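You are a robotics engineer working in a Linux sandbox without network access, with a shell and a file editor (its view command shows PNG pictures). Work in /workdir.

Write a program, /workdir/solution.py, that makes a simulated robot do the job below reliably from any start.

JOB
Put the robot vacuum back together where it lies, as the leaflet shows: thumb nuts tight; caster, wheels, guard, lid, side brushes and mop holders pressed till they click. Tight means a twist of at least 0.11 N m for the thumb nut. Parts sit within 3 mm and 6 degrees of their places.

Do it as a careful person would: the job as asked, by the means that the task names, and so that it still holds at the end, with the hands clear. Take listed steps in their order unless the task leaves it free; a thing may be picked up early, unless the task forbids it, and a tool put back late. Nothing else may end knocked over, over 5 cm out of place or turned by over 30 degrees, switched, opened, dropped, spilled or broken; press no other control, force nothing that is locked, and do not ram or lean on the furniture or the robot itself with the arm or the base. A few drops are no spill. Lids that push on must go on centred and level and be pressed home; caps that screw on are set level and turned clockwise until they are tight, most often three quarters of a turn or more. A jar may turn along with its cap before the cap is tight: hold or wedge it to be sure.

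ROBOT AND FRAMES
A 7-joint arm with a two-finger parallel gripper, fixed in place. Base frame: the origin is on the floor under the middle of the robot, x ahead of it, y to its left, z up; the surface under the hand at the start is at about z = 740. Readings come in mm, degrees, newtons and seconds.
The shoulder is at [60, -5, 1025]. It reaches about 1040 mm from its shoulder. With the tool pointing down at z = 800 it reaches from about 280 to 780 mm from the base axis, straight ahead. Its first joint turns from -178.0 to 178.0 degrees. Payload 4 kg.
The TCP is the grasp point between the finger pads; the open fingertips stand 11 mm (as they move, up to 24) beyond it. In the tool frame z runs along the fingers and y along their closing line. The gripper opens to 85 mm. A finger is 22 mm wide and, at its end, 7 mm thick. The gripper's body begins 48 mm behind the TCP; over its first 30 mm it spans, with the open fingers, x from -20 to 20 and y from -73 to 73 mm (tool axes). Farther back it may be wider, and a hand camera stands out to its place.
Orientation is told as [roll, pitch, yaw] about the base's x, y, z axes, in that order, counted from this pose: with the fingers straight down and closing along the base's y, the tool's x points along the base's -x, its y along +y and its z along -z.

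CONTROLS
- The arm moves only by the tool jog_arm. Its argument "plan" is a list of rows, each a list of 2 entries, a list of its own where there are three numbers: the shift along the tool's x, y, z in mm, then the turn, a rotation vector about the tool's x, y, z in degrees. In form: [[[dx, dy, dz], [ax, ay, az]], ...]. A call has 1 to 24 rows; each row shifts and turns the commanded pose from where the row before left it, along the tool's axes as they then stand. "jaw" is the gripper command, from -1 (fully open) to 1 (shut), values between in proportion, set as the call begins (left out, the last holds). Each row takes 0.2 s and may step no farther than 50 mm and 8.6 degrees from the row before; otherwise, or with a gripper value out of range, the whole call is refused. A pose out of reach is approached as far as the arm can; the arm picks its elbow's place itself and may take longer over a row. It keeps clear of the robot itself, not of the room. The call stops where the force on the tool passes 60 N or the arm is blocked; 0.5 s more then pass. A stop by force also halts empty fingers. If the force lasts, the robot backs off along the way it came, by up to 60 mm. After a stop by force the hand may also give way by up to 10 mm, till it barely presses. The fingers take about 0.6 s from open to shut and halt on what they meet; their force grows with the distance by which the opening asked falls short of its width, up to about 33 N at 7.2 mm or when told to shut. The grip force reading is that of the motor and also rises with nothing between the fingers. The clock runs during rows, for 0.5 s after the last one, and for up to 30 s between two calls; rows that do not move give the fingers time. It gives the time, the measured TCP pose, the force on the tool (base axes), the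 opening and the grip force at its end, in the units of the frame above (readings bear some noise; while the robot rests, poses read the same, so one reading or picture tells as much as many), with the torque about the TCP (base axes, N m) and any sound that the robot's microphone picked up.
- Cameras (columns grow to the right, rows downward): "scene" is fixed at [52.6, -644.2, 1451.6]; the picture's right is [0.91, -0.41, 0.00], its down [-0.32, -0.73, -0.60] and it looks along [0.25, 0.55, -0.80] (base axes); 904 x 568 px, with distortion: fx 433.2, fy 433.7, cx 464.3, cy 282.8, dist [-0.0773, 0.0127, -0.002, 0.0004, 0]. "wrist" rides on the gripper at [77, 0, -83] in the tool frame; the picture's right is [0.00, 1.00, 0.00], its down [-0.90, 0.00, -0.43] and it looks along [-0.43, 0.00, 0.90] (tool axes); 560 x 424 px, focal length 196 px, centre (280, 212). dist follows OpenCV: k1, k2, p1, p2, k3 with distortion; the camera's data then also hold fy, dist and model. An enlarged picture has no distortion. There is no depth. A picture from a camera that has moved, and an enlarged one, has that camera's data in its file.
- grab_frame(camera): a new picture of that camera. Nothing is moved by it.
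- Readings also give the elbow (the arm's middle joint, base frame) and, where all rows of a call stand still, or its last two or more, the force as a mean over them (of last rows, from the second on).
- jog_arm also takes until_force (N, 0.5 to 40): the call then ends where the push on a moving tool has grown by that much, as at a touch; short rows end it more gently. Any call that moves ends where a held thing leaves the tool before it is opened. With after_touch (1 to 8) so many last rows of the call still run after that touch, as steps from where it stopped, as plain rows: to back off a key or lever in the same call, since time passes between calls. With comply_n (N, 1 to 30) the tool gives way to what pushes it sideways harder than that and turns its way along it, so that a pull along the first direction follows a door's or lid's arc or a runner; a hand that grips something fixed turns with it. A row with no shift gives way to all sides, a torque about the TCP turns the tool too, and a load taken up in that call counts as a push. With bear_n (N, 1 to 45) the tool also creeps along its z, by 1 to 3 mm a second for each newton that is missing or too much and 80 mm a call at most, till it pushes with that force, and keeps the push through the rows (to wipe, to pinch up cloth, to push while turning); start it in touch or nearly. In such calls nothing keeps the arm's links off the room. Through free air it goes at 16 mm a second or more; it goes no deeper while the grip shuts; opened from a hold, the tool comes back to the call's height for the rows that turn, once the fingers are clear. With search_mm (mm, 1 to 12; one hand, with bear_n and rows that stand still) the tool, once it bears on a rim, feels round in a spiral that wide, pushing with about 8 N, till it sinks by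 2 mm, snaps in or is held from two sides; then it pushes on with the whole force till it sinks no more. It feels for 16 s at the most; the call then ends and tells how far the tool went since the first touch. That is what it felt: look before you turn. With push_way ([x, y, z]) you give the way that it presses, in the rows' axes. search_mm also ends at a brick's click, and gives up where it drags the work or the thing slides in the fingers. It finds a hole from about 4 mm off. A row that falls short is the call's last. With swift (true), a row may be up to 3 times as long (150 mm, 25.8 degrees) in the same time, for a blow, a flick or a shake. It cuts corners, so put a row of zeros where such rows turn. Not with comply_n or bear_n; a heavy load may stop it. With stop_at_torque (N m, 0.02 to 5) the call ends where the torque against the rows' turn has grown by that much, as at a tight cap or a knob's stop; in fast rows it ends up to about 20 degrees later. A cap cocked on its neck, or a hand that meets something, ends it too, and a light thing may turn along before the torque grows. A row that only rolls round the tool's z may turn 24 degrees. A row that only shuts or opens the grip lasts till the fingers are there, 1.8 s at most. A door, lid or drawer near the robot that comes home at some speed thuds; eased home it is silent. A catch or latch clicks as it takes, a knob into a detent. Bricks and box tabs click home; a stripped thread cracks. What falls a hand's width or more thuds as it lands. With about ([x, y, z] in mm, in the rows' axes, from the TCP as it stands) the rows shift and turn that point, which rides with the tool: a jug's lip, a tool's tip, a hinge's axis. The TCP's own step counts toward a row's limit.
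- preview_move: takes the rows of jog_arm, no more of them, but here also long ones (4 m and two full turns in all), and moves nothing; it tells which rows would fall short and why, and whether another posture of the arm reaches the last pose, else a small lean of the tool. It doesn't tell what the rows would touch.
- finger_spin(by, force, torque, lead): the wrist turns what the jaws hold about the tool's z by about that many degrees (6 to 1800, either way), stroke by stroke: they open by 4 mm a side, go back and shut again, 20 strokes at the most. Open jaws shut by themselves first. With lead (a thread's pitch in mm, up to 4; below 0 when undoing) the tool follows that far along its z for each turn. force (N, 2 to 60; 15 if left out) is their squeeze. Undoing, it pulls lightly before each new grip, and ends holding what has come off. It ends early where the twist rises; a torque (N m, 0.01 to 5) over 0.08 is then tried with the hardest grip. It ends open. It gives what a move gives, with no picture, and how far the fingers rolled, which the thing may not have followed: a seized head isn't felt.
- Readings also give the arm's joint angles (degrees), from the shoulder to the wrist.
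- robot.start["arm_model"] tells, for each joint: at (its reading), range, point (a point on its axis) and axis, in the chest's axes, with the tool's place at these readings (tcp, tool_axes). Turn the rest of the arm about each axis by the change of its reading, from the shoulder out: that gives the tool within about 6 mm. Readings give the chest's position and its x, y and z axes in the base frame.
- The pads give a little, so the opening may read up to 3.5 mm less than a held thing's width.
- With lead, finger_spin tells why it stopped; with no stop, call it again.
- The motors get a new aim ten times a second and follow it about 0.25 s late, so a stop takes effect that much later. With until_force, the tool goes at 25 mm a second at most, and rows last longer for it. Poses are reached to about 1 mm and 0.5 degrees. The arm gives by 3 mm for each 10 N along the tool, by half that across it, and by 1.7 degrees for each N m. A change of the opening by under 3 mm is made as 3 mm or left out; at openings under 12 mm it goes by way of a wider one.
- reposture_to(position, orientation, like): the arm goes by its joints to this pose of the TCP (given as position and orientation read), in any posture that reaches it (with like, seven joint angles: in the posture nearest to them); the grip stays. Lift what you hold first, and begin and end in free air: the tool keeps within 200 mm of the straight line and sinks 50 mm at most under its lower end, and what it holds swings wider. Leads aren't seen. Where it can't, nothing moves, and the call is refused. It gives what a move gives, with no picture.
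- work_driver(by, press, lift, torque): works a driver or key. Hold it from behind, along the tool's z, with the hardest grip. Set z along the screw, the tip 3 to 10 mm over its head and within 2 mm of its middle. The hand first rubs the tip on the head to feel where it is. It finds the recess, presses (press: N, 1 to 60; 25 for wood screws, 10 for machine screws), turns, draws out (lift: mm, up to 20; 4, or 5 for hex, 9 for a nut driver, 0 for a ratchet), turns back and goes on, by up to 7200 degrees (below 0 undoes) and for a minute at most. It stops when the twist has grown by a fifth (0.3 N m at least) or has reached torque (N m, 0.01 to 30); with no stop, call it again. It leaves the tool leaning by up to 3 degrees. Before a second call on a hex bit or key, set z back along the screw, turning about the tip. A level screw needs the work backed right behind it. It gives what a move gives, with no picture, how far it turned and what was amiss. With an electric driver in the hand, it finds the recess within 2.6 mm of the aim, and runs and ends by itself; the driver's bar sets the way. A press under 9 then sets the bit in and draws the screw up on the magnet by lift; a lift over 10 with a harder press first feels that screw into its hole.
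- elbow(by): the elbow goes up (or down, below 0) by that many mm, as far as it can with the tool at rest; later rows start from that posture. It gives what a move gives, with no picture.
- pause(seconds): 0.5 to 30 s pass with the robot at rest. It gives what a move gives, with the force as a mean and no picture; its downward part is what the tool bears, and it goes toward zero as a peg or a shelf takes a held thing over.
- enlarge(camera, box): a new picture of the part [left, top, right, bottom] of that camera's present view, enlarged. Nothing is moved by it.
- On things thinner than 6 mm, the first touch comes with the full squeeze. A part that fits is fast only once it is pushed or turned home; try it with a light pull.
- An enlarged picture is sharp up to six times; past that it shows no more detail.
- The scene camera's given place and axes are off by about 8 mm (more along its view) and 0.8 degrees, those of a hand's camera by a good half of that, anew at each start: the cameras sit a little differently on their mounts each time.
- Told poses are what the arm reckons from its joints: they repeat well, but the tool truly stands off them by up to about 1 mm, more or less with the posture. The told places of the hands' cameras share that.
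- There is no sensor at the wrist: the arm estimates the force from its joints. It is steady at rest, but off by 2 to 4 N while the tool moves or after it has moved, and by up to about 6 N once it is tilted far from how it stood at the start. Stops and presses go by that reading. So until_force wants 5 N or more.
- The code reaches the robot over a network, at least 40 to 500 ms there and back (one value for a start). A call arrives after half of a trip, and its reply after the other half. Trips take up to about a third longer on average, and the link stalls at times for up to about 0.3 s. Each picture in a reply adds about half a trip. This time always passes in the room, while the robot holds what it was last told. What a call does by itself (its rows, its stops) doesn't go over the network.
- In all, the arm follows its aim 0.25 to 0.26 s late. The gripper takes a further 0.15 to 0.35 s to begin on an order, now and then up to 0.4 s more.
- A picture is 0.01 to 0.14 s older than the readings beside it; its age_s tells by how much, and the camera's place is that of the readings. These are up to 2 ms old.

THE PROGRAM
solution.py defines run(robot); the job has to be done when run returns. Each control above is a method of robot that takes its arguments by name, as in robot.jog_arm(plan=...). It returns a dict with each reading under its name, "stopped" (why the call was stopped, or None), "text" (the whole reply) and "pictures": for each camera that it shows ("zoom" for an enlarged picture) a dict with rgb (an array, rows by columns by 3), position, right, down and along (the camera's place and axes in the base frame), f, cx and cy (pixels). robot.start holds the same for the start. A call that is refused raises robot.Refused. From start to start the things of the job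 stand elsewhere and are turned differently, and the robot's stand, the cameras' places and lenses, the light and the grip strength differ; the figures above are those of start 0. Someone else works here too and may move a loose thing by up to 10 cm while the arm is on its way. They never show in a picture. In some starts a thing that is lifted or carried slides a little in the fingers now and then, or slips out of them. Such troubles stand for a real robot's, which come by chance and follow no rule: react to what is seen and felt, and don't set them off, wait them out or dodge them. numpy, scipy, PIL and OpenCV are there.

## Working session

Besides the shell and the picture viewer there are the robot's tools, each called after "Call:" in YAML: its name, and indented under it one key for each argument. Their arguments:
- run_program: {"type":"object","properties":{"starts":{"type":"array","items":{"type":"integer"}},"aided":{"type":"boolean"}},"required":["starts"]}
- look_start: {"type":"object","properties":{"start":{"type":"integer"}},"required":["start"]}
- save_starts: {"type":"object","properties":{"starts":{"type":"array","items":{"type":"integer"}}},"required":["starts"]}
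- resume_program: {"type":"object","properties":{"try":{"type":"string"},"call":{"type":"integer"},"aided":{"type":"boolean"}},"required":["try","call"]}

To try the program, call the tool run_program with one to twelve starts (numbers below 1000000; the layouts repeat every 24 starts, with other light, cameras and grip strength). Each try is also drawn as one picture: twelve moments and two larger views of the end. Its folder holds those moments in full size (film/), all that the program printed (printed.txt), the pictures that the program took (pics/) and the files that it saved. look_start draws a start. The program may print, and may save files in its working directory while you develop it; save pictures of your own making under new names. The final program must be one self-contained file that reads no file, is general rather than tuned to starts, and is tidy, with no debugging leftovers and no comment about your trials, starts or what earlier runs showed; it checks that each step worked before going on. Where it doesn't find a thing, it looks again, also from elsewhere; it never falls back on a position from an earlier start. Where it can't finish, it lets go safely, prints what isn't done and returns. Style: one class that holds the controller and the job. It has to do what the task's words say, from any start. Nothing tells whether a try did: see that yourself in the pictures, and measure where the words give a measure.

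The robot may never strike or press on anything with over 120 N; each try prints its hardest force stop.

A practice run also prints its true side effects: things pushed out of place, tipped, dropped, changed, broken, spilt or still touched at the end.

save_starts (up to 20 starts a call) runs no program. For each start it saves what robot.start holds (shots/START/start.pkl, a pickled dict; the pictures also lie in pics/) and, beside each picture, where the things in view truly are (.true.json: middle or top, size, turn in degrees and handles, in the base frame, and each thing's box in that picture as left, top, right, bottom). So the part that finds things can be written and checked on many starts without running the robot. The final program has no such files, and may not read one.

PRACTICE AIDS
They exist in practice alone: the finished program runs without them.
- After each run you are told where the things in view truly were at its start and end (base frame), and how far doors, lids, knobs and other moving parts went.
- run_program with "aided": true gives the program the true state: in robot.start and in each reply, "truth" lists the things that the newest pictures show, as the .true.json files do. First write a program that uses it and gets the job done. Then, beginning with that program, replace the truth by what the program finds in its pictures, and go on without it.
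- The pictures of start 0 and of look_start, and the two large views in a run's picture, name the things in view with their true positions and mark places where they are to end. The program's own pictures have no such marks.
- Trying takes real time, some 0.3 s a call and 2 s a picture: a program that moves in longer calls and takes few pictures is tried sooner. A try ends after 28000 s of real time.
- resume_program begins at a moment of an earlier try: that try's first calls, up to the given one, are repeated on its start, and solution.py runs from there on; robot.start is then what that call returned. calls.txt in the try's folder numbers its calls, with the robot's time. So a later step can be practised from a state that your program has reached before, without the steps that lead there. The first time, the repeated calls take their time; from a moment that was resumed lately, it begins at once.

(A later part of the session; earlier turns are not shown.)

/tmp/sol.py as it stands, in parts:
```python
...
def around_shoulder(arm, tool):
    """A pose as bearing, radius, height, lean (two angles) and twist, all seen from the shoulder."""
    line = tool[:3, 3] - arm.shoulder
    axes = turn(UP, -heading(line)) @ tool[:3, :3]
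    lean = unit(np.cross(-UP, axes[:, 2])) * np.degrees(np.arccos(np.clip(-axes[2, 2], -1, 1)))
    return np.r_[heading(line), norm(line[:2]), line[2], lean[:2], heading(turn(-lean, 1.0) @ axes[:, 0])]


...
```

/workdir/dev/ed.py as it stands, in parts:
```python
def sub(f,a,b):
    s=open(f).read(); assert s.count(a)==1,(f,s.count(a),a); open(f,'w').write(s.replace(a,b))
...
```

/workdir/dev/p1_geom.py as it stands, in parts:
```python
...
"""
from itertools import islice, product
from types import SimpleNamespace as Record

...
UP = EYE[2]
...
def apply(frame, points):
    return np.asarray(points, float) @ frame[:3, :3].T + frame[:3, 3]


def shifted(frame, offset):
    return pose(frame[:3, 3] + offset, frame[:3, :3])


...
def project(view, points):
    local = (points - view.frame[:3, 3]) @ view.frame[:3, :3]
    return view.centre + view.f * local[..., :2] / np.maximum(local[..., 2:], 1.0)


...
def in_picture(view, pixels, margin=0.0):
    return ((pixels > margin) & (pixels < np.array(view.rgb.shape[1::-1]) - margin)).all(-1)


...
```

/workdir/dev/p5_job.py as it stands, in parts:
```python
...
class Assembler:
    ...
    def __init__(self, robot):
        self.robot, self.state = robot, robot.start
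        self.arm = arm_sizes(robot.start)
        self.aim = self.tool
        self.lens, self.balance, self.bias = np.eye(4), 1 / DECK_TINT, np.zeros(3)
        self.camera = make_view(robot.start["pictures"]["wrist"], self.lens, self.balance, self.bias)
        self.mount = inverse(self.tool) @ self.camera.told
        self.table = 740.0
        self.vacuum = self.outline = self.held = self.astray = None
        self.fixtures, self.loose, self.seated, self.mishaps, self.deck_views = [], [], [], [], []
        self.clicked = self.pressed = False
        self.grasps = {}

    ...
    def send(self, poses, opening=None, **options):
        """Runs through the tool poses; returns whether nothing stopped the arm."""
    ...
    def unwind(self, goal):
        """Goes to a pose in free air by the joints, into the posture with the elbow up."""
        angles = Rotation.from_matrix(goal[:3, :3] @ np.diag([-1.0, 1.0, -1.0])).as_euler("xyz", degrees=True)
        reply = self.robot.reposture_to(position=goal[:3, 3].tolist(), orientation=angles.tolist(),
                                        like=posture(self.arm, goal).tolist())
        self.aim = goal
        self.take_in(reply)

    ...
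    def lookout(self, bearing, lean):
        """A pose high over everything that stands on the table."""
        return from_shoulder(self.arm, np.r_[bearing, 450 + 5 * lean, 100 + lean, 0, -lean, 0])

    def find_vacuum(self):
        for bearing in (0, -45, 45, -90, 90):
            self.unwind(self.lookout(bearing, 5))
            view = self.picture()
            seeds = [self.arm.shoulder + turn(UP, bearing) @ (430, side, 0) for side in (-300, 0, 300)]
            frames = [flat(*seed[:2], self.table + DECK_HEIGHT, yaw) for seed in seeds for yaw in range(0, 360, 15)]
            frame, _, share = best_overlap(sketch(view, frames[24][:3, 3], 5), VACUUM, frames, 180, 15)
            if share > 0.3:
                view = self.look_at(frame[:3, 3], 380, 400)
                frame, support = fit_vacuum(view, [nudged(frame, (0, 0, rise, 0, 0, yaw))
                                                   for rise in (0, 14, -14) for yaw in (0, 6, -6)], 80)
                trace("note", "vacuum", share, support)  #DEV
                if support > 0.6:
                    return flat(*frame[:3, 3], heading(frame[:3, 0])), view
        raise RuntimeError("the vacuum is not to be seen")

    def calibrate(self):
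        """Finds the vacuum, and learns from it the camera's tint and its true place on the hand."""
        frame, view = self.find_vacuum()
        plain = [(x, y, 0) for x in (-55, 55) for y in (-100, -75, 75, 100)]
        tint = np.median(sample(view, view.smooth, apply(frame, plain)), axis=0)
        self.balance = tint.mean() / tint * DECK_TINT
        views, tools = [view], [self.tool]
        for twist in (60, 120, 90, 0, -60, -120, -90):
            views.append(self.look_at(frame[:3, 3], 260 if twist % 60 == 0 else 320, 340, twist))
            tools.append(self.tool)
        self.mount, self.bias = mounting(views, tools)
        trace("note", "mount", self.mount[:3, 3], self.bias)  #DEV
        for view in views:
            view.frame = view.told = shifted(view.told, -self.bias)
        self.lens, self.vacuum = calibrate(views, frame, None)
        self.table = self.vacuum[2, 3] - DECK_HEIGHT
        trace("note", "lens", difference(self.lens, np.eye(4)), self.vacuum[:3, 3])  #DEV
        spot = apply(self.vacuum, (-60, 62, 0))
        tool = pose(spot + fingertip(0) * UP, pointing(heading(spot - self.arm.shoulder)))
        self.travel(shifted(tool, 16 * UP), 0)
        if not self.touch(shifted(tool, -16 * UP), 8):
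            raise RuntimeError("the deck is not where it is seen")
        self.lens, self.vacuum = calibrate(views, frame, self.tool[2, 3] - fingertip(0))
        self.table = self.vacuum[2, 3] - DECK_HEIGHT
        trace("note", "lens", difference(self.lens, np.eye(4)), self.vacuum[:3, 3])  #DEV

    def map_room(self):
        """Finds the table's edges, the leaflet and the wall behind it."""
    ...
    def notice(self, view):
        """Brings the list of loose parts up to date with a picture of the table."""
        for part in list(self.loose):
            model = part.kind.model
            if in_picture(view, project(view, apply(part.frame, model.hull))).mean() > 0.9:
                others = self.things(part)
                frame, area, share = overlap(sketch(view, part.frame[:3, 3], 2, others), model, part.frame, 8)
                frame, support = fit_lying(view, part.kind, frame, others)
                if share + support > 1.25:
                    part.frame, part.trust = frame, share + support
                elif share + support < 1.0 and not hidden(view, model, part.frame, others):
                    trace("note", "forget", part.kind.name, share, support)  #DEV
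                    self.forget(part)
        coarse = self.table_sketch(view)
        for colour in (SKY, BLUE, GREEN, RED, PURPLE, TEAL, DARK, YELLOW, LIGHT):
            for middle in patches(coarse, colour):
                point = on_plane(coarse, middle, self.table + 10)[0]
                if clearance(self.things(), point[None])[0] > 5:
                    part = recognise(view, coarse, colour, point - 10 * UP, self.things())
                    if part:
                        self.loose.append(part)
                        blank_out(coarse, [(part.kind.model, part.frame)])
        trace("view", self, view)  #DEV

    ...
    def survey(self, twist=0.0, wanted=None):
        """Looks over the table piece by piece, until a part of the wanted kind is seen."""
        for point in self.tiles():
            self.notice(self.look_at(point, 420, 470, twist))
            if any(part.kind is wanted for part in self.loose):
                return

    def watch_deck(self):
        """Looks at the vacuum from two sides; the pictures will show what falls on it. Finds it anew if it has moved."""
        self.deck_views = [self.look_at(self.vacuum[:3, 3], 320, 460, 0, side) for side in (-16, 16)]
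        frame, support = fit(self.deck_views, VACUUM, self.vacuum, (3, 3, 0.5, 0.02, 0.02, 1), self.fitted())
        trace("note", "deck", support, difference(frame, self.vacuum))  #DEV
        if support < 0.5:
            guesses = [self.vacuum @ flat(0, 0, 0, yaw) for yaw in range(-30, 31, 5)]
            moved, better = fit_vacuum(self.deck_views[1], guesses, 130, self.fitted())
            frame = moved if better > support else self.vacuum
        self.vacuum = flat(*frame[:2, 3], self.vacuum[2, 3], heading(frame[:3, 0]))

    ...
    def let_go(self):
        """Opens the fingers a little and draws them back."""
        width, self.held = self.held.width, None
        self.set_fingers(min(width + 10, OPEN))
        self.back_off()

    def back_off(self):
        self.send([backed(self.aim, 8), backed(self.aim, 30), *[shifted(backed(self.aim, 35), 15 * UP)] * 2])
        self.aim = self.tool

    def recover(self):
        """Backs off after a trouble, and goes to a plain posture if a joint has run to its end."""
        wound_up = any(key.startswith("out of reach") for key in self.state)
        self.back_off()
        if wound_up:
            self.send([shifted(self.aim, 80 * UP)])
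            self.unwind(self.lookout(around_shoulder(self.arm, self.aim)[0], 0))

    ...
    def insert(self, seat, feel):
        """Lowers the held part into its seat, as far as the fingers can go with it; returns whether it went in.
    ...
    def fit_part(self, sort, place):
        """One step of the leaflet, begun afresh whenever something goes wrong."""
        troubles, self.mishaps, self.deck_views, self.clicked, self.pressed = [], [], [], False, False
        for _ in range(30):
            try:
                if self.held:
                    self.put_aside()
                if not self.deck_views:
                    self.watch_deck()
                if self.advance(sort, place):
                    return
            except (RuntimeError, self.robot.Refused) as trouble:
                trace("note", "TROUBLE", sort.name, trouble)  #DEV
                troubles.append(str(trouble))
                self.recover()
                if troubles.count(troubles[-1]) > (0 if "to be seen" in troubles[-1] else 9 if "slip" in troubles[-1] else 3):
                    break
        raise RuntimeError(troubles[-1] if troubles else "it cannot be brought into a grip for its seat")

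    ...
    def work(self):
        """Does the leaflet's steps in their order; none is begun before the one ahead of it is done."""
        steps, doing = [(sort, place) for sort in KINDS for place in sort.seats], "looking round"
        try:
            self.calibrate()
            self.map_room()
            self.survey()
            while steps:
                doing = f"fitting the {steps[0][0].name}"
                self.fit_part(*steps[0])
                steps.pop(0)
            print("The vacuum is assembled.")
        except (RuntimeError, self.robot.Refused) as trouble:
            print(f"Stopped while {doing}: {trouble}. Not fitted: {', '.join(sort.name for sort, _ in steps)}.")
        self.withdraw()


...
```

```bash
cd /workdir && cat dev/p3_sight.py; cat dev/build.py dev/ed.py dev/runner.py dev/devsol.sh
```

```text
from p2_things import *  #DEV


# ---------------------------------------------------------------- colours in pictures

HUES = ((10, RED), (44, WOOD), (75, YELLOW), (160, GREEN), (194, TEAL), (212, SKY), (243, BLUE), (310, PURPLE),
        (361, RED))
DECK_TINT = np.array([0.95, 1.0, 1.07])


def blurred(image):
    small = cv2.resize(np.float32(image), None, fx=1 / 8, fy=1 / 8, interpolation=cv2.INTER_AREA)
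    return cv2.resize(cv2.GaussianBlur(small, (0, 0), 8), image.shape[1::-1])


def colours(smooth, balance):
    """Each pixel's colour class; balance holds the gains that make grey things grey.

    Greys count as light or dark by their brightness against that of the wood round them.
    """
    rgb = cv2.GaussianBlur(smooth, (0, 0), 0.6) * balance.astype(np.float32)
    hue, saturation, value = cv2.split(cv2.cvtColor(rgb, cv2.COLOR_RGB2HSV))
    limits, names = np.array(HUES).T
    classes = names[np.searchsorted(limits, hue)]
    green, blue = rgb[..., 1], rgb[..., 2]
    classes[(classes == WOOD) & (hue > 31) & (green - blue > 0.32 * (green + blue + 6))] = YELLOW
    grey = saturation * value < 0.24 * value + 4
    wood = (classes == WOOD) & ~grey
    usual = np.median(value[wood]) if wood.mean() > 0.03 else 70.0
    shade = (blurred(value * wood) + 0.03 * usual) / (blurred(wood) + 0.03)
    classes[grey] = np.where(value > np.minimum(1.35 * shade, 135), LIGHT, DARK)[grey]
    return classes.astype(np.uint8)


def make_view(picture, lens, balance, bias):
    """A picture with its camera's pose: as told, less the offset bias, then corrected by the pose lens."""
    axes = np.c_[picture["right"], picture["down"], picture["along"]]
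    told = pose(picture["position"] - bias, Rotation.from_matrix(axes).as_matrix())
    rgb = np.asarray(picture["rgb"])
    smooth = cv2.GaussianBlur(rgb.astype(np.float32), (0, 0), 0.8)
    return Record(rgb=rgb, smooth=smooth, classes=colours(smooth, balance), told=told, frame=told @ lens,
                  f=picture["f"], centre=np.array([picture["cx"], picture["cy"]]), hand=[])


def mounting(views, tools):
    """The camera's told pose on the tool, and the level offset between its told places and the tool's."""
    rows = np.vstack([np.c_[tool[:3, :3], EYE[:, :2]] for tool in tools])
    lines = np.concatenate([view.told[:3, 3] - tool[:3, 3] for view, tool in zip(views, tools)])
    numbers = np.linalg.lstsq(rows, lines, rcond=None)[0]
    turns = Rotation.from_matrix([tool[:3, :3].T @ view.told[:3, :3] for view, tool in zip(views, tools)])
    return pose(numbers[:3], turns.mean().as_matrix()), np.r_[numbers[3:], 0]


def sample(view, image, points, outside=UNSEEN):
    """What an image of the view's size holds at these points of the room."""
    pixels = project(view, points)
    seen = in_picture(view, pixels)
    column, row = np.moveaxis(np.where(seen[..., None], pixels, 0).astype(int), -1, 0)
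    return np.where(seen.reshape(seen.shape + (1,) * (image.ndim - 2)), image[row, column], outside)


def on_plane(view, pixels, height):
    rays = rays_through(view, np.reshape(pixels, (-1, 2)))
    return view.frame[:3, 3] + rays * ((height - view.frame[2, 3]) / np.minimum(rays[:, 2], -0.02))[:, None]


def sketch(view, point, cell, known=()):
    """A coarse copy of the view with cells of about that many mm at point; known things are blanked as MIXED.

    Its mask cut holds what the hand hides and the picture's border.
    """
    eye = view.frame[:3, 3]
    scale = view.f / ((point - eye) @ view.frame[:3, 2])
    stride = max(1, int(round(cell * scale)))
    classes = view.classes[stride // 2::stride, stride // 2::stride].copy()
    coarse = Record(classes=classes, rgb=classes, frame=view.frame, f=view.f / stride, cell=stride / scale,
                    centre=(view.centre - stride // 2 - 0.5) / stride + 0.5)
    coarse.pixels = np.indices(classes.shape)[::-1].reshape(2, -1).T + 0.5
    coarse.rays = rays_through(coarse, coarse.pixels)
    coarse.cut = blank_out(coarse, view.hand) | ~in_picture(coarse, coarse.pixels, 1).reshape(classes.shape)
    blank_out(coarse, known)
    return coarse


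def blank_out(coarse, things):
    hidden = (cast(things, coarse.frame[:3, 3], coarse.rays, 3.0)[1] >= 0).reshape(coarse.classes.shape)
    coarse.classes[hidden] = MIXED
    return hidden


def colours_seen(model, frame, eye, rays):
    """The colour that a thing shows along each ray; the upright faces of a glossy one mirror the table."""
    depth, drawn = cast([(model, frame)], eye, rays)
    if model.glossy:
        hits = np.flatnonzero(drawn >= 0)
        higher = eye + rays[hits] * depth[hits, None] + UP
        drawn[hits[clearance([(model, frame)], higher) < 0.4]] = MIXED
    return drawn


def overlap(coarse, model, frame, search):
    """Slides a thing's picture by up to search mm to where it explains most of a sketch.

    Returns its pose there, the area that it explains, and that area as a share of its own.
    """
    middle = apply(frame, model.middle)
    outline_pixels = project(coarse, apply(frame, model.hull))
    rim, reach = int(7 / coarse.cell) + 2, int(search / coarse.cell) + 1
    size = np.array(coarse.classes.shape[::-1])
    low = np.clip(outline_pixels.min(0), -size, size).astype(int) - rim
    columns, rows = np.clip(outline_pixels.max(0), 0, 2 * size).astype(int) + rim - low
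    pixels = np.indices((rows, columns))[::-1].reshape(2, -1).T + low + 0.5
    drawn = colours_seen(model, frame, coarse.frame[:3, 3], rays_through(coarse, pixels)).reshape(rows, columns)
    areas = {colour: np.count_nonzero(drawn == colour) for colour in set(np.unique(drawn)) - {-1, MIXED}}
    if not areas:
        return frame, 0.0, 0.0
    weights = {colour: min(np.sqrt(max(areas.values()) / area), 3) for colour, area in areas.items()}
    seen = cv2.warpAffine(coarse.classes, np.c_[np.eye(2), reach - low], (int(columns + 2 * reach), int(rows + 2 * reach)),
                          flags=cv2.INTER_NEAREST, borderValue=UNSEEN)
    inner, outer = (cv2.dilate(np.uint8(drawn >= 0), np.ones((2 * k + 1, 2 * k + 1), np.uint8)) for k in (1, rim))
    bare, blank = (seen == WOOD) | (seen >= STALE), seen == MIXED
    layers = [(-0.5 * ~(bare | blank), outer - inner)]
    for colour, weight in weights.items():
        worths = (0, -0.4, 1) if colour == STEEL else (0, -1, -0.4)
        worth = np.select([seen == colour, seen == colour + STALE, blank, bare], [1, 0.3, *worths[:2]], worths[2])
        layers.append((worth, weight * (drawn == colour)))
    gain = sum(cv2.matchTemplate(np.float32(worth), np.float32(mask), cv2.TM_CCORR) for worth, mask in layers)
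    row, column = np.unravel_index(cv2.GaussianBlur(gain, (0, 0), 0.7).argmax(), gain.shape)
    moved = on_plane(coarse, project(coarse, middle) + (column - reach, row - reach), middle[2])[0]
    shown = max(1 - blank[row:row + rows, column:column + columns][drawn >= 0].mean(), 0.6)
    share = float(gain[row, column] / sum(weights[colour] * area for colour, area in areas.items()) / shown)
    return shifted(frame, moved - middle), share * shown * sum(areas.values()) * coarse.cell ** 2, share


def best_overlap(coarse, model, frames, search, step):
    """The best of these poses after sliding, refined in its turn about the vertical within step degrees."""
    best = max((overlap(coarse, model, frame, search) for frame in frames), key=lambda result: result[2])
    for part in (0.5, 0.25) if best[2] > 0.1 else ():
        turns = [nudged(best[0], np.r_[0, 0, 0, 0, 0, side * part * step]) for side in ((0, 1, -1) if step else (0,))]
        best = max((overlap(coarse, model, frame, search * part) for frame in turns), key=lambda result: result[2])
    return best


def resting(model, rotation, point):
    """The pose in which the model lies on the level of point with its middle over it."""
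    return pose(point - np.r_[(rotation @ model.middle)[:2], (model.hull @ rotation[2]).min()], rotation)


def fit_vacuum(view, frames, search, others=()):
    """The vacuum's pose as one view shows it, begun from each of these guesses, and how well the edges bear it out."""
    coarse = sketch(view, frames[0][:3, 3], 2)
    fits = [fit([view], VACUUM, best_overlap(coarse, VACUUM, [frame], search, 3)[0], (8, 8, 8, 0.7, 0.7, 2), others,
                (5, 4, 3, 2, 1.2, 0.7, 0.5)) for frame in frames]
    return max(fits, key=lambda result: result[1])


def calibrate(views, frame, deck):
    """The lens correction and the vacuum's pose that best explain the views, given the felt height of its deck."""
    seen = []
    for view in views:
        shown, support = fit_vacuum(view, [shifted(frame, rise * UP) for rise in (0, 10, -10)], 25)
        if support > 0.6:
            match = match_edges(view, *visible_edges(view, VACUUM, shown, view.hand)[:2], 0.6)
            seen.append((view, match, apply(inverse(shown), match.points)))
    if len(seen) < 4:
        raise RuntimeError("the vacuum's edges are not clear in the pictures")

    def misses(numbers):
        for (view, _, _), slip in zip(seen, numbers[10:].reshape(-1, 6)):
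            view.frame = nudged(view.told @ nudged(np.eye(4), numbers[:6]), slip)
        return np.concatenate([edge_misses(view, match, apply(flat(*numbers[6:10]), local))
                               for view, match, local in seen])

    numbers = first = np.r_[np.zeros(6), frame[:2, 3], deck or frame[2, 3], heading(frame[:3, 0]), np.zeros(6 * len(seen))]
    doubt = np.r_[6, 6, 10, 0.6, 0.6, 0.6, 20, 20, 0.1 if deck else 20, 5, np.tile([0.3] * 3 + [0.04] * 3, len(seen))]
    weight = np.concatenate([match.weight for _, match, _ in seen])
    for reach in (50, 10, 2, 0.8):
        miss = misses(numbers)
        slope = np.array([misses(numbers + step) - miss for step in 0.01 * np.eye(len(numbers))]).T / 0.01
        numbers = numbers + robust_step(miss, slope, weight, reach, np.diag(doubt ** -2.0), numbers - first)
    for view in views:
        view.frame = view.told
    return nudged(np.eye(4), numbers[:6]), flat(*numbers[6:10])


DEBUG = lambda *a: None  #DEV
def ways_to_lie(sort):
    """The usual rotations of a kind of part on the table, in groups that may look alike, and the step within each."""
    for roll in sort.rolls:
        step = 10 if sort.model.radius > 60 else 15
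        if roll % 180:
            for quarter in range(0, 360, 90):
                yield [turn(UP, quarter + yaw) @ turn(EYE[0], roll) for yaw in range(0, 90, step)], step
        else:
            yield [turn(UP, yaw) @ turn(EYE[0], roll) for yaw in range(0, sort.period or 1, step)], sort.period and step


def fit_lying(view, sort, frame, others):
    """The exact pose of a part that rests on a level surface, and how well the edges bear it out."""
    spin = 5.0 if sort.period or frame[2, 2] < 0.5 else 0.01
    return fit([view], sort.model, frame, (4, 4, 0.2, 0.05, 0.05, spin), others, (4.0, 2.5, 1.5, 0.8, 0.5))


def fit_held(view, held):
    """The pose of a part in the fingers, where it may have slid or pivoted, and how well the edges bear it out.

    A small part shows too little perspective to tell a pivot or a sideways shift from a slide downward.
    """
    frame, axes = view.tool @ held.local, view.tool[:3, :3]
    twist = 1.0 if held.kind.period or abs(frame[2, 2]) < 0.5 else 0.3
    firm, loose, pivots = (1.2, 0.8, 0.4, 0.4, 0.7, twist), (1.5, 0.8, 2, 0.8, 4, twist), (0, 7, -7, 18, -18)
    if held.model.radius < 16:
        firm, loose, pivots = (0.3, 0.8, 1.5, 0.3, 0.3, twist), (0.3, 0.8, 2, 0.3, 0.3, twist), (0,)
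    best = fit([view], held.model, frame, firm, (), (2.5, 1.5, 0.8, 0.5), axes)
    bar = best[1] + 0.08
    pad = apply(view.tool, (0, 0, 15))
    for slide, pivot in product((0, 3, 6, 10), pivots) if bar < 1 else ():
        guess = pose(pad - slide * UP, turn(axes[:, 1], pivot)) @ pose(-pad) @ frame
        trial = fit([view], held.model, guess, loose, (), (3.0, 1.8, 1.0, 0.5), axes)
        merit = trial[1] - 0.002 * abs(pivot)
        if merit > bar:
            best, bar = trial, merit
    return best


def turned_over(model, frame):
    return frame @ pose(2 * model.middle, FLIP)


def knurled(view, frame):
    """Whether the twelve ribs show on the top of a thumb nut that is taken to lie at frame; its underside is smooth."""
    ring = apply(frame, [turn(UP, yaw) @ (9.5, 0, 11.3) for yaw in np.arange(96) * 3.75])
    waves = np.fft.rfft(np.log(sample(view, view.smooth[..., 1], ring) + 10)) / 48
    DEBUG("ribs", frame, norm(waves[11:14]))  #DEV
    return norm(waves[11:14]) > 0.05


def hidden(view, model, frame, others):
    """Whether the hand or other things hide much of a part."""
    eye = view.frame[:3, 3]
    lines = apply(frame, 0.7 * model.hull + 0.3 * model.middle) - eye
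    return np.mean(cast([*others, *view.hand], eye, unit(lines), 3.0)[0] < np.linalg.norm(lines, axis=1)) > 0.25


def patches(coarse, colour):
    """The middles of the patches of one colour that are big enough for a part, the biggest first."""
    square = np.ones((3, 3), np.uint8)
    filled = np.uint8(coarse.classes == colour)
    if colour in (DARK, LIGHT):
        filled = cv2.morphologyEx(np.uint8(~np.isin(coarse.classes, (WOOD, MIXED))), cv2.MORPH_OPEN, square)
    regions = cv2.connectedComponents(filled)[1]
    whole = ~np.isin(regions, [0, *np.unique(regions[cv2.dilate(np.uint8(coarse.cut), square) > 0])])
    mask = np.uint8(whole & (coarse.classes == colour))
    mask = cv2.morphologyEx(mask, cv2.MORPH_OPEN if colour == DARK else cv2.MORPH_CLOSE, square)
    _, _, stats, middles = cv2.connectedComponentsWithStats(mask)
    areas = stats[1:, cv2.CC_STAT_AREA] * coarse.cell ** 2
    return [middles[k + 1] + 0.5 for k in np.argsort(-areas) if (80 if colour == YELLOW else 200) < areas[k] < 25000]


def recognise(view, coarse, colour, point, others):
    """The part of that main colour which lies at point, or None."""
    best = None
    for sort in (sort for sort in KINDS if sort.colour == colour):
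        for rotations, step in ways_to_lie(sort):
            frames = [resting(sort.model, rotation, point) for rotation in rotations]
            frame, area, share = best_overlap(coarse, sort.model, frames, 0.5 * sort.model.radius + 8, step)
            if share > 0.35:
                frame, support = fit_lying(view, sort, frame, others)
                DEBUG(sort, frame, area, share, support)  #DEV
                merit = np.sqrt(area) * share * (support + 0.1) * (1 if frame[2, 2] > 0.5 else 0.85)
                if support > 0.35 and share + support > 1.15 and (best is None or merit > best.merit):
                    best = Record(kind=sort, frame=frame, merit=merit, trust=share + support)
    return best


def keep_newcomer(view, earlier, sort, height):
    """Leaves of a view's colours only those of this kind of part that an earlier view from the same place lacks.

    STALE is added to the colour of what has not changed; shadows and other changes become MIXED.
    """
    pixels = np.indices(view.classes.shape)[::-1].reshape(2, -1).T + 0.5
    grid = np.float32(project(earlier, on_plane(view, pixels, height)).reshape(*view.classes.shape, 2) - 0.5)
    before = cv2.remap(earlier.smooth, grid, None, cv2.INTER_LINEAR, borderMode=cv2.BORDER_REPLICATE)
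    ratio = np.log((view.smooth + 20) / (before + 20))
    ratio = cv2.blur(ratio - np.median(ratio, (0, 1)), (3, 3))
    changed = cv2.morphologyEx(np.uint8(np.abs(ratio).max(2) > 0.1), cv2.MORPH_OPEN, np.ones((5, 5), np.uint8)) > 0
    shaded = (view.classes == cv2.remap(earlier.classes, grid, None, cv2.INTER_NEAREST)) & (ratio[..., 1] < 0)
    own = np.isin(view.classes, [solid.colour for solid in sort.model.solids])
    view.classes[changed & ~own] = MIXED
    view.classes[~changed | shaded & own] += STALE


def clusters(coarse, sort):
    """The pixels round which a sketch holds most of a kind's colours, the likeliest first."""
    worth = np.select([coarse.classes == sort.colour, coarse.classes >= MIXED], [1, 0], 0.4)
    heat = cv2.GaussianBlur(np.float32(worth), (0, 0), 0.45 * sort.model.radius / coarse.cell)
    rows, columns = np.nonzero((heat == cv2.dilate(heat, np.ones((5, 5)))) & (heat > 0.05))
    return np.c_[columns, rows][np.argsort(-heat[rows, columns])] + 0.5


def meeting(views, pixels, level=0.0, pull=0.0):
    """The point nearest to the rays through one pixel of each view and, with the weight pull, to a level."""
    rays = [rays_through(view, np.reshape(pixel, (1, 2))) for view, pixel in zip(views, pixels)]
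    across = [EYE - ray.T @ ray for ray in rays]
    aims = [matrix @ view.frame[:3, 3] for matrix, view in zip(across, views)]
    return np.linalg.solve(sum(across) + pull * np.diag(UP), sum(aims) + pull * level * UP)


def rough_poses(sketches, sort, point):
    """The poses in which a part near point best explains sketches from several sides: level ones, and any others."""
    model = sort.model

    def slid(rotation, middle, search):
        results = [overlap(coarse, model, pose(middle - rotation @ model.middle, rotation), search) for coarse in sketches]
        pixels = [project(coarse, apply(result[0], model.middle)) for coarse, result in zip(sketches, results)]
        return Record(rotation=rotation, middle=meeting(sketches, pixels), area=sum(result[1] for result in results),
                      share=np.mean([result[2] for result in results]))

    rotations = [turn(UP, yaw) @ turn(EYE[1], tilt) @ turn(UP, spin) for tilt in np.arange(9) * 22.5
                 for yaw in np.linspace(0, 360, max(1, round(16 * np.sin(np.radians(tilt)))), endpoint=False)
                 for spin in np.arange(0, sort.period or 1, 15 if tilt % 180 == 0 else 30)]
    trials = sorted((slid(rotation, point, 0.5 * model.radius + 12) for rotation in rotations), key=lambda trial: -trial.area)
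    firsts = {tuple(np.round(1.3 * trial.rotation[:, 2])): trial for trial in trials[::-1] if trial.share > 0.1}
    levels = {tuple(np.round(trial.rotation[2])): trial for trial in trials[::-1] if is_level(trial.rotation)}
    starts = [(trial, EYE) for trial in trials[:8] + [trial for trial in firsts.values() if trial.area < trials[7].area]]
    for best, axes in starts + [(trial, [UP]) for trial in levels.values()]:
        for step in (12, 12, 6, 6, 3):
            turns = [EYE, *[turn(axis, side * step) for axis in axes for side in BOTH]]
            best = max((slid(change @ best.rotation, best.middle, 8) for change in turns), key=lambda trial: trial.area)
        if best.share > 0.15:
            yield pose(best.middle - best.rotation @ model.middle, best.rotation)


def is_level(rotation):
    return np.abs(rotation[2, :3]).max() > 0.995


def recognise_anyhow(views, sketches, sort, point, others, table, seats=()):
    """The part of that kind which lies near point in whatever pose, perhaps in or over one of the seats, or None.

    Of poses that the pictures bear out alike, a level one and one that explains more edges is preferred.
    """
    model = sort.model

    def judged(frame, tilt=8.0):
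        frame, support = fit(views, model, frame, (5, 5, 5, tilt, tilt, 8), others, (6, 4, 3, 2, 1.2, 0.8, 0.5))
        points = apply(frame, model.hull)
        sunk = max(table - points[:, 2].min(), -clearance(others, points).min(), 2) - 2
        share = np.mean([overlap(coarse, model, frame, 0)[2] for coarse in sketches])
        edges = sum(len(visible_edges(view, model, frame, others)[0]) for view in views)
        trust = support + 0.5 * share - 0.03 * sunk
        merit = trust + 0.6 * np.log(1 + support * edges) + 0.1 * is_level(frame)
        DEBUG(sort, frame, sunk, share, support, edges, merit)  #DEV
        return Record(kind=sort, frame=frame, trust=trust, merit=merit, support=support)

    frames = [*rough_poses(sketches, sort, point), *[
        shifted(seat, rise * UP) for seat in seats if norm((seat[:3, 3] - point)[:2]) < 0.5 * model.radius + 10
        for rise in np.arange(0, sort.entry - sort.level + 4, 6)]]
    found = [judged(frame, 0.3 if is_level(frame) else 8) for frame in frames]
    dice = np.random.default_rng(0)
    for throws in (0, 60, 0, 60, 0, 60, 0):
        best = max(found, key=lambda part: part.merit, default=None)
        if best is None or throws and best.support > 0.7:
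            break
        centre = best.frame @ pose(model.centre)
        starts = [nudged(centre, step) for step in dice.normal(0, (5, 5, 5, 30, 30, 30), (throws, 6))]
        starts = starts or [centre @ pose(rotation=rotation) for rotation in Rotation.create_group("O").as_matrix()]
        found += [judged(start @ pose(-model.centre)) for start in starts]
    best = max((part for part in found if part.trust > 0.75), key=lambda part: part.merit, default=None)
    if best and sort.two_sided and best.frame[2, 2] < 0:
        best.frame = turned_over(model, best.frame)
    return best


def table_outline(views, vacuum):
    """The corners of the wooden top on which the vacuum lies, as far as 900 mm from it."""
    centre, steps = vacuum[:3, 3] - DECK_HEIGHT * UP, 5.0 * np.arange(-180, 181)
    grid = np.stack([*np.meshgrid(steps, steps), np.zeros((361, 361))], -1)
    radius = np.linalg.norm(grid, axis=-1)
    sketches = [sketch(view, on_plane(view, view.centre, centre[2])[0], 4, [(VACUUM, vacuum)]) for view in views]

    def wood(frame):
        votes, points = [], apply(frame, grid)
        for view, coarse in zip(views, sketches):
            seen, shade = sample(coarse, coarse.classes, points), sample(view, view.smooth[..., 1], points)
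            brown = seen == WOOD
            usual = np.median(shade[brown & (radius < 480)]) if (brown & (radius < 480)).any() else 0
            other = np.isin(seen, (DARK, LIGHT)) | brown & (shade > 1.6 * usual)
            votes.append(np.select([other, brown & (shade > 0.6 * usual)], [-1, 1]))
        mask = cv2.morphologyEx(np.uint8(np.sum(votes, 0) > 0), cv2.MORPH_OPEN, np.ones((5, 5), np.uint8))
        return cv2.morphologyEx(mask | (radius < 165), cv2.MORPH_CLOSE, np.ones((25, 25), np.uint8))

    frame = flat(*centre, cv2.minAreaRect(cv2.findNonZero(wood(pose(centre)) * (radius < 560)))[2])
    mask = wood(frame)
    (left, right), (low, high) = (steps[count > 0.4 * count.max()][[0, -1]] for count in (mask.sum(0), mask.sum(1)))
    return apply(frame, [(left, low, 0), (right, low, 0), (right, high, 0), (left, high, 0)])[:, :2]


def inside(corners, points):
    """How far inside a convex outline the points lie, in plan."""
    sides = unit(np.roll(corners, -1, 0) - corners)
    offsets = np.asarray(points)[..., None, :2] - corners
    return (sides[:, 0] * offsets[..., 1] - sides[:, 1] * offsets[..., 0]).min(-1)
import re,sys
out=[]
for n in ('p1_geom','p2_things','p3_sight','p4_plan','p5_job'):
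    out.append(''.join(l for l in open(f'/workdir/dev/{n}.py') if '#DEV' not in l).strip('\n')+'\n')
s='\n\n'.join(out)
s=re.sub(r'\n{4,}','\n\n\n',s)
open(sys.argv[1] if len(sys.argv)>1 else '/workdir/solution.py','w').write(s)
compile(s,'solution.py','exec')
print(len(s.split('\n')),'lines; longest',max(map(len,s.split('\n'))))
def sub(f,a,b):
    s=open(f).read(); assert s.count(a)==1,(f,s.count(a),a); open(f,'w').write(s.replace(a,b))
def between(f,a,b,new):
    s=open(f).read(); i=s.index(a); j=s.index(b,i+1) if b else len(s); open(f,'w').write(s[:i]+new+s[j:])
import sys,time,pickle,json,os,collections,traceback
from p5_job import *
import tracer
class Proxy:
    def __init__(s,r,n=0): s._r=r; s.n=n; s.start=r.start; s.Refused=r.Refused
    def __getattr__(s,k):
        f=getattr(s._r,k)
        def g(**kw):
            out=f(**kw); s.n+=1; return out
        return g
class Dropper(Proxy):
    """opens the jaws once, somewhere in a carry"""
    owner=None; armed=None
    def jog_arm(s,plan,**kw):
        a=s.owner; call=lambda p,**k: Proxy.__getattr__(s,'jog_arm')(plan=p,**k)
        if 'jaw' in kw: s.jaw=kw['jaw']
        if a.held and s.armed==0 and not kw and sys._getframe(3).f_code.co_name=='settle' and s.rng.random()<0.6:
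            s.armed=None; tracer.log('## PROVOKED low',a.held.kind.name); z=[[[0,0,0],[0,0,0]]]
            call(plan+z*2,jaw=float(np.clip(1-2*(a.held.width+8)/85,-1,1))); return call(z*4,jaw=s.jaw)
        if a.held and s.armed and not kw and len(plan)>=3:
            T=a.tool; near=[]
            for r in plan:
                T=T@pose(r[0],turn(r[1],1.0)); near.append(norm(T[:2,3]-a.vacuum[:2,3]))
            ok=[i for i in range(1,len(plan)) if near[i]<s.armed]
            if ok:
                k=max(1,ok[s.rng.integers(len(ok))]-2); s.armed=None; tracer.log('## PROVOKED',a.held.kind.name)
                call(plan[:k]); z=[[[0,0,0],[0,0,0]]]
                call(plan[k:]+z*2,jaw=float(np.clip(1-2*(a.held.width+14)/85,-1,1))); return call(z*4,jaw=s.jaw)
        return call(plan,**kw)
GR={}
BY={k.name:k for k in KINDS}
def save(a,tag):
    d={k:v for k,v in a.__dict__.items() if k not in('robot','grasps','spares')}
    d['deck_views']=[]
    pickle.dump((a.robot.n,d),open(f'ck_{tag}.pkl','wb')); tracer.log('#### checkpoint',tag,'call',a.robot.n)
def load(robot,path):
    n,d=pickle.load(open(path,'rb')); a=Assembler.__new__(Assembler); a.__dict__.update(d); a.robot=Proxy(robot,n)
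    a.__dict__.setdefault('bias',np.zeros(3)); a.__dict__.setdefault('mishaps',[])
    a.spares={}; a.__dict__.setdefault('astray',None); a.__dict__.setdefault('deck_views',[])
    a.grasps=GR
    for p in a.loose+a.seated:
        p.kind=BY[p.kind.name]
        if hasattr(p,'seat'): p.seat[2,3]=p.kind.level
    return a
STEPS=[(k,p) for k in KINDS for p in k.seats]
def go(*a,**k):
    try: go2(*a,**k)
    except Exception: print(traceback.format_exc()[-700:])
def go2(robot,ck=None,first=0,last=20,drops=0,radius=(0,0,120,170,170,260,600),site=None,call=None):
    if ck:
        a=load(robot,ck); a.state=robot.start; a.aim=a.tool; a.robot.n=call or a.robot.n
        if site is not None: a.astray=np.array(site,float)
    else:
        a=Assembler(Proxy(robot)); a.calibrate(); a.map_room(); a.survey()
        c=collections.Counter(p.kind.name for p in a.loose)
        tracer.log('## wrong counts',{k.name:c[k.name] for k in KINDS if c[k.name]!=len(k.seats)})
    if drops:
        a.robot=Dropper(robot,a.robot.n); a.robot.owner=a; a.robot.rng=rng=np.random.default_rng(int(abs(a.vacuum[0,3])*1000)+first)
    fails=0
    for i in range(first,last):
        save(a,i); k,p=STEPS[i]
        if drops: a.robot.armed=rng.choice(radius) if rng.random()<drops else None
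        try: a.fit_part(k,p)
        except RuntimeError as e:
            print(i,k.name,e); tracer.log('## FAILED',e); fails+=1
            if fails>1 or not drops: break
    save(a,last)
    if not a.held: trace('view',a,a.look_at(a.vacuum[:3,3],330,380))
#!/bin/bash
printf "import sys; sys.path.insert(0,'/workdir/dev')\nfrom runner import *\ndef run(robot): ${1:-go(robot,None,0,20)}\n" > /workdir/solution.py; cat /workdir/solution.py
```

```bash
cd /workdir && cp -r dev dev_bak_028 2>/dev/null; cat > /tmp/e1.py <<'EOF'
import sys; sys.path.insert(0,'/workdir/dev')
from ed import *
J='/workdir/dev/p5_job.py'; G='/workdir/dev/p1_geom.py'
sub(G,"from itertools import islice, product\n","from contextlib import suppress\nfrom itertools import islice, product\n")
sub(J,"""        self.robot, self.state = robot, robot.start
        self.arm""","""        self.robot, self.state = robot, robot.start
        self.troubles = (RuntimeError, ValueError, cv2.error, robot.Refused)
        self.arm""")
# set-up that can be begun afresh
sub(J,"""    def find_vacuum(self):
        for bearing in (0, -45, 45, -90, 90):
            self.unwind(self.lookout(bearing, 5))""","""    def find_vacuum(self, lean):
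        \"\"\"The vacuum's rough pose, and the view that shows it.\"\"\"
        for bearing in (0, -45, 45, -90, 90):
            self.unwind(self.lookout(bearing, lean))""")
sub(J,"""    def calibrate(self):
        \"\"\"Finds the vacuum, and learns from it the camera's tint and its true place on the hand.\"\"\"
        frame, view = self.find_vacuum()
""","""    def calibrate(self, lean=5):
        \"\"\"Finds the vacuum, and learns from it the camera's tint and its true place on the hand.\"\"\"
        self.lens, self.bias, self.vacuum, self.fixtures, self.loose = np.eye(4), np.zeros(3), None, [], []
        frame, view = self.find_vacuum(lean)
""")
sub(J,"""    def watch_deck(self):""","""    def look_round(self):
        \"\"\"Gets to know the camera, the room and the parts; begins afresh from other places where that fails.\"\"\"
        for lean in (5, 20, 12):
            try:
                self.calibrate(lean)
                self.map_room()
                self.survey()
                return
            except self.troubles as trouble:
                reason = str(trouble)
                self.recover()
        raise RuntimeError(reason)

    def watch_deck(self):""")
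sub(J,"""            self.calibrate()
            self.map_room()
            self.survey()
            while steps""","""            self.look_round()
            while steps""")
sub(J,"""        self.back_off()
        if wound_up:
            self.send([shifted(self.aim, 80 * UP)])
            self.unwind(self.lookout(around_shoulder(self.arm, self.aim)[0], 0))
""","""        with suppress(*self.troubles):
            self.back_off()
            if wound_up:
                self.send([shifted(self.aim, 80 * UP)])
                self.unwind(self.lookout(around_shoulder(self.arm, self.aim)[0], 0))
        self.aim = self.tool
""")
s=open(J).read()
s=s.replace("except (RuntimeError, self.robot.Refused) as trouble","except self.troubles as trouble")
open(J,'w').write(s)
sub(J,"if in_picture(view, project(view, apply(part.frame, model.hull))).mean() > 0.9:","if in_picture(view, project(view, apply(part.frame, model.hull)), 10).all():")
sub(J,"""                troubles.append(str(trouble))
                self.recover()
                if troubles.count(troubles[-1]) > (0 if "to be seen" in troubles[-1] else 9 if "slip" in troubles[-1] else 3):
                    break
        raise RuntimeError(troubles[-1] if troubles else "it cannot be brought into a grip for its seat")""","""                reason = str(trouble)
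                reasons.append(reason)
                self.recover()
                if reasons.count(reason) > (0 if "to be seen" in reason else 9 if "slipped" in reason else 3):
                    break
        raise RuntimeError(reasons[-1] if reasons else "it cannot be brought into a grip for its seat")""")
sub(J,"troubles, self.mishaps, self.deck_views, self.clicked, self.pressed = [], [], [], False, False","reasons, self.mishaps, self.deck_views, self.clicked, self.pressed = [], [], [], False, False")
EOF
python /tmp/e1.py && sed -i "s/if k not in('robot','grasps','spares')/if k not in('robot','grasps','spares','troubles')/; s/    a.grasps=GR/    a.grasps=GR; a.troubles=(RuntimeError,ValueError,cv2.error,robot.Refused)/" dev/runner.py && python dev/build.py /tmp/sol.py && awk 'length>120{print FILENAME":"FNR": "length}' dev/p[1-5]*.py | wc -l; grep -n '.\{121,\}' dev/p[1-5]_*.py | grep -v '#DEV'
```

```text
2002 lines; longest 126
22
dev/p1_geom.py:276:        profile += cv2.remap(view.smooth, grid.astype(np.float32), None, cv2.INTER_LINEAR, borderMode=cv2.BORDER_REPLICATE)
dev/p2_things.py:98:         shape([box((186.1, 73.5, 4), 0, DARK), *[box((36.1, 9.1, 12), 4, MIXED, (0, 24.5 * side), 1.6) for side in BOTH]],
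dev/p2_things.py:168:                                          (6, 5, 13, 6), (-4, 8, 25, 9), (4, 8, 25, 9), (-6, 11, 40, 13), (6, 11, 40, 13),
dev/p3_sight.py:118:    seen = cv2.warpAffine(coarse.classes, np.c_[np.eye(2), reach - low], (int(columns + 2 * reach), int(rows + 2 * reach)),
dev/p3_sight.py:174:    numbers = first = np.r_[np.zeros(6), frame[:2, 3], deck or frame[2, 3], heading(frame[:3, 0]), np.zeros(6 * len(seen))]
dev/p3_sight.py:314:        results = [overlap(coarse, model, pose(middle - rotation @ model.middle, rotation), search) for coarse in sketches]
dev/p3_sight.py:322:    trials = sorted((slid(rotation, point, 0.5 * model.radius + 12) for rotation in rotations), key=lambda trial: -trial.area)
dev/p3_sight.py:325:    starts = [(trial, EYE) for trial in trials[:8] + [trial for trial in firsts.values() if trial.area < trials[7].area]]
dev/p4_plan.py:28:                                 seats=hold.seats and skew == 0 and abs(tilt) <= (0 if sort.fastening == THREAD else 15),
dev/p4_plan.py:54:        offsets = (face[:, 0].max() + 7) * np.array((0, 0.3, -0.3, 0.8, -0.8) if face[:, 0].max() > 25 else (0, 0.8, -0.8))
dev/p5_job.py:178:        As far as the reach allows, it looks from side degrees to the right and front degrees in front of straight above.
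dev/p5_job.py:328:        """Looks at the vacuum from two sides; the pictures will show what falls on it. Finds it anew if it has moved."""
dev/p5_job.py:348:        if not part or any(model is sort.model and norm(apply(frame, model.middle) - apply(part.frame, model.middle)) < 8
dev/p5_job.py:455:            if cost < np.inf and self.fits(shifted(goal, (sort.entry - sort.level) * UP) @ grasp.local, grasp, things, 1.0):
dev/p5_job.py:504:        for shunned, (spare, fall, moves) in product([self.mishaps, []][not self.mishaps:], tiers[:3 if thorough else 1]):
dev/p5_job.py:508:                rules = Record(grasps=self.grasps[name, spare], shunned=shunned, margin=margin, fall=fall, drop=9 * spare)
dev/p5_job.py:613:        self.held = Record(kind=part.kind, model=as_held(part.kind, grasp, self.opening), width=self.opening, force=force,
dev/p5_job.py:635:        """Measures the vacuum from this very posture; returns the seat, moved along with a fitted part that holds it."""
dev/p5_job.py:648:                frame, support = fit([view], host.kind.model, known, (0.4, 0.4, 0.1, 0.05, 0.05, 0.4), held, (1.2, 0.7, 0.5))
```

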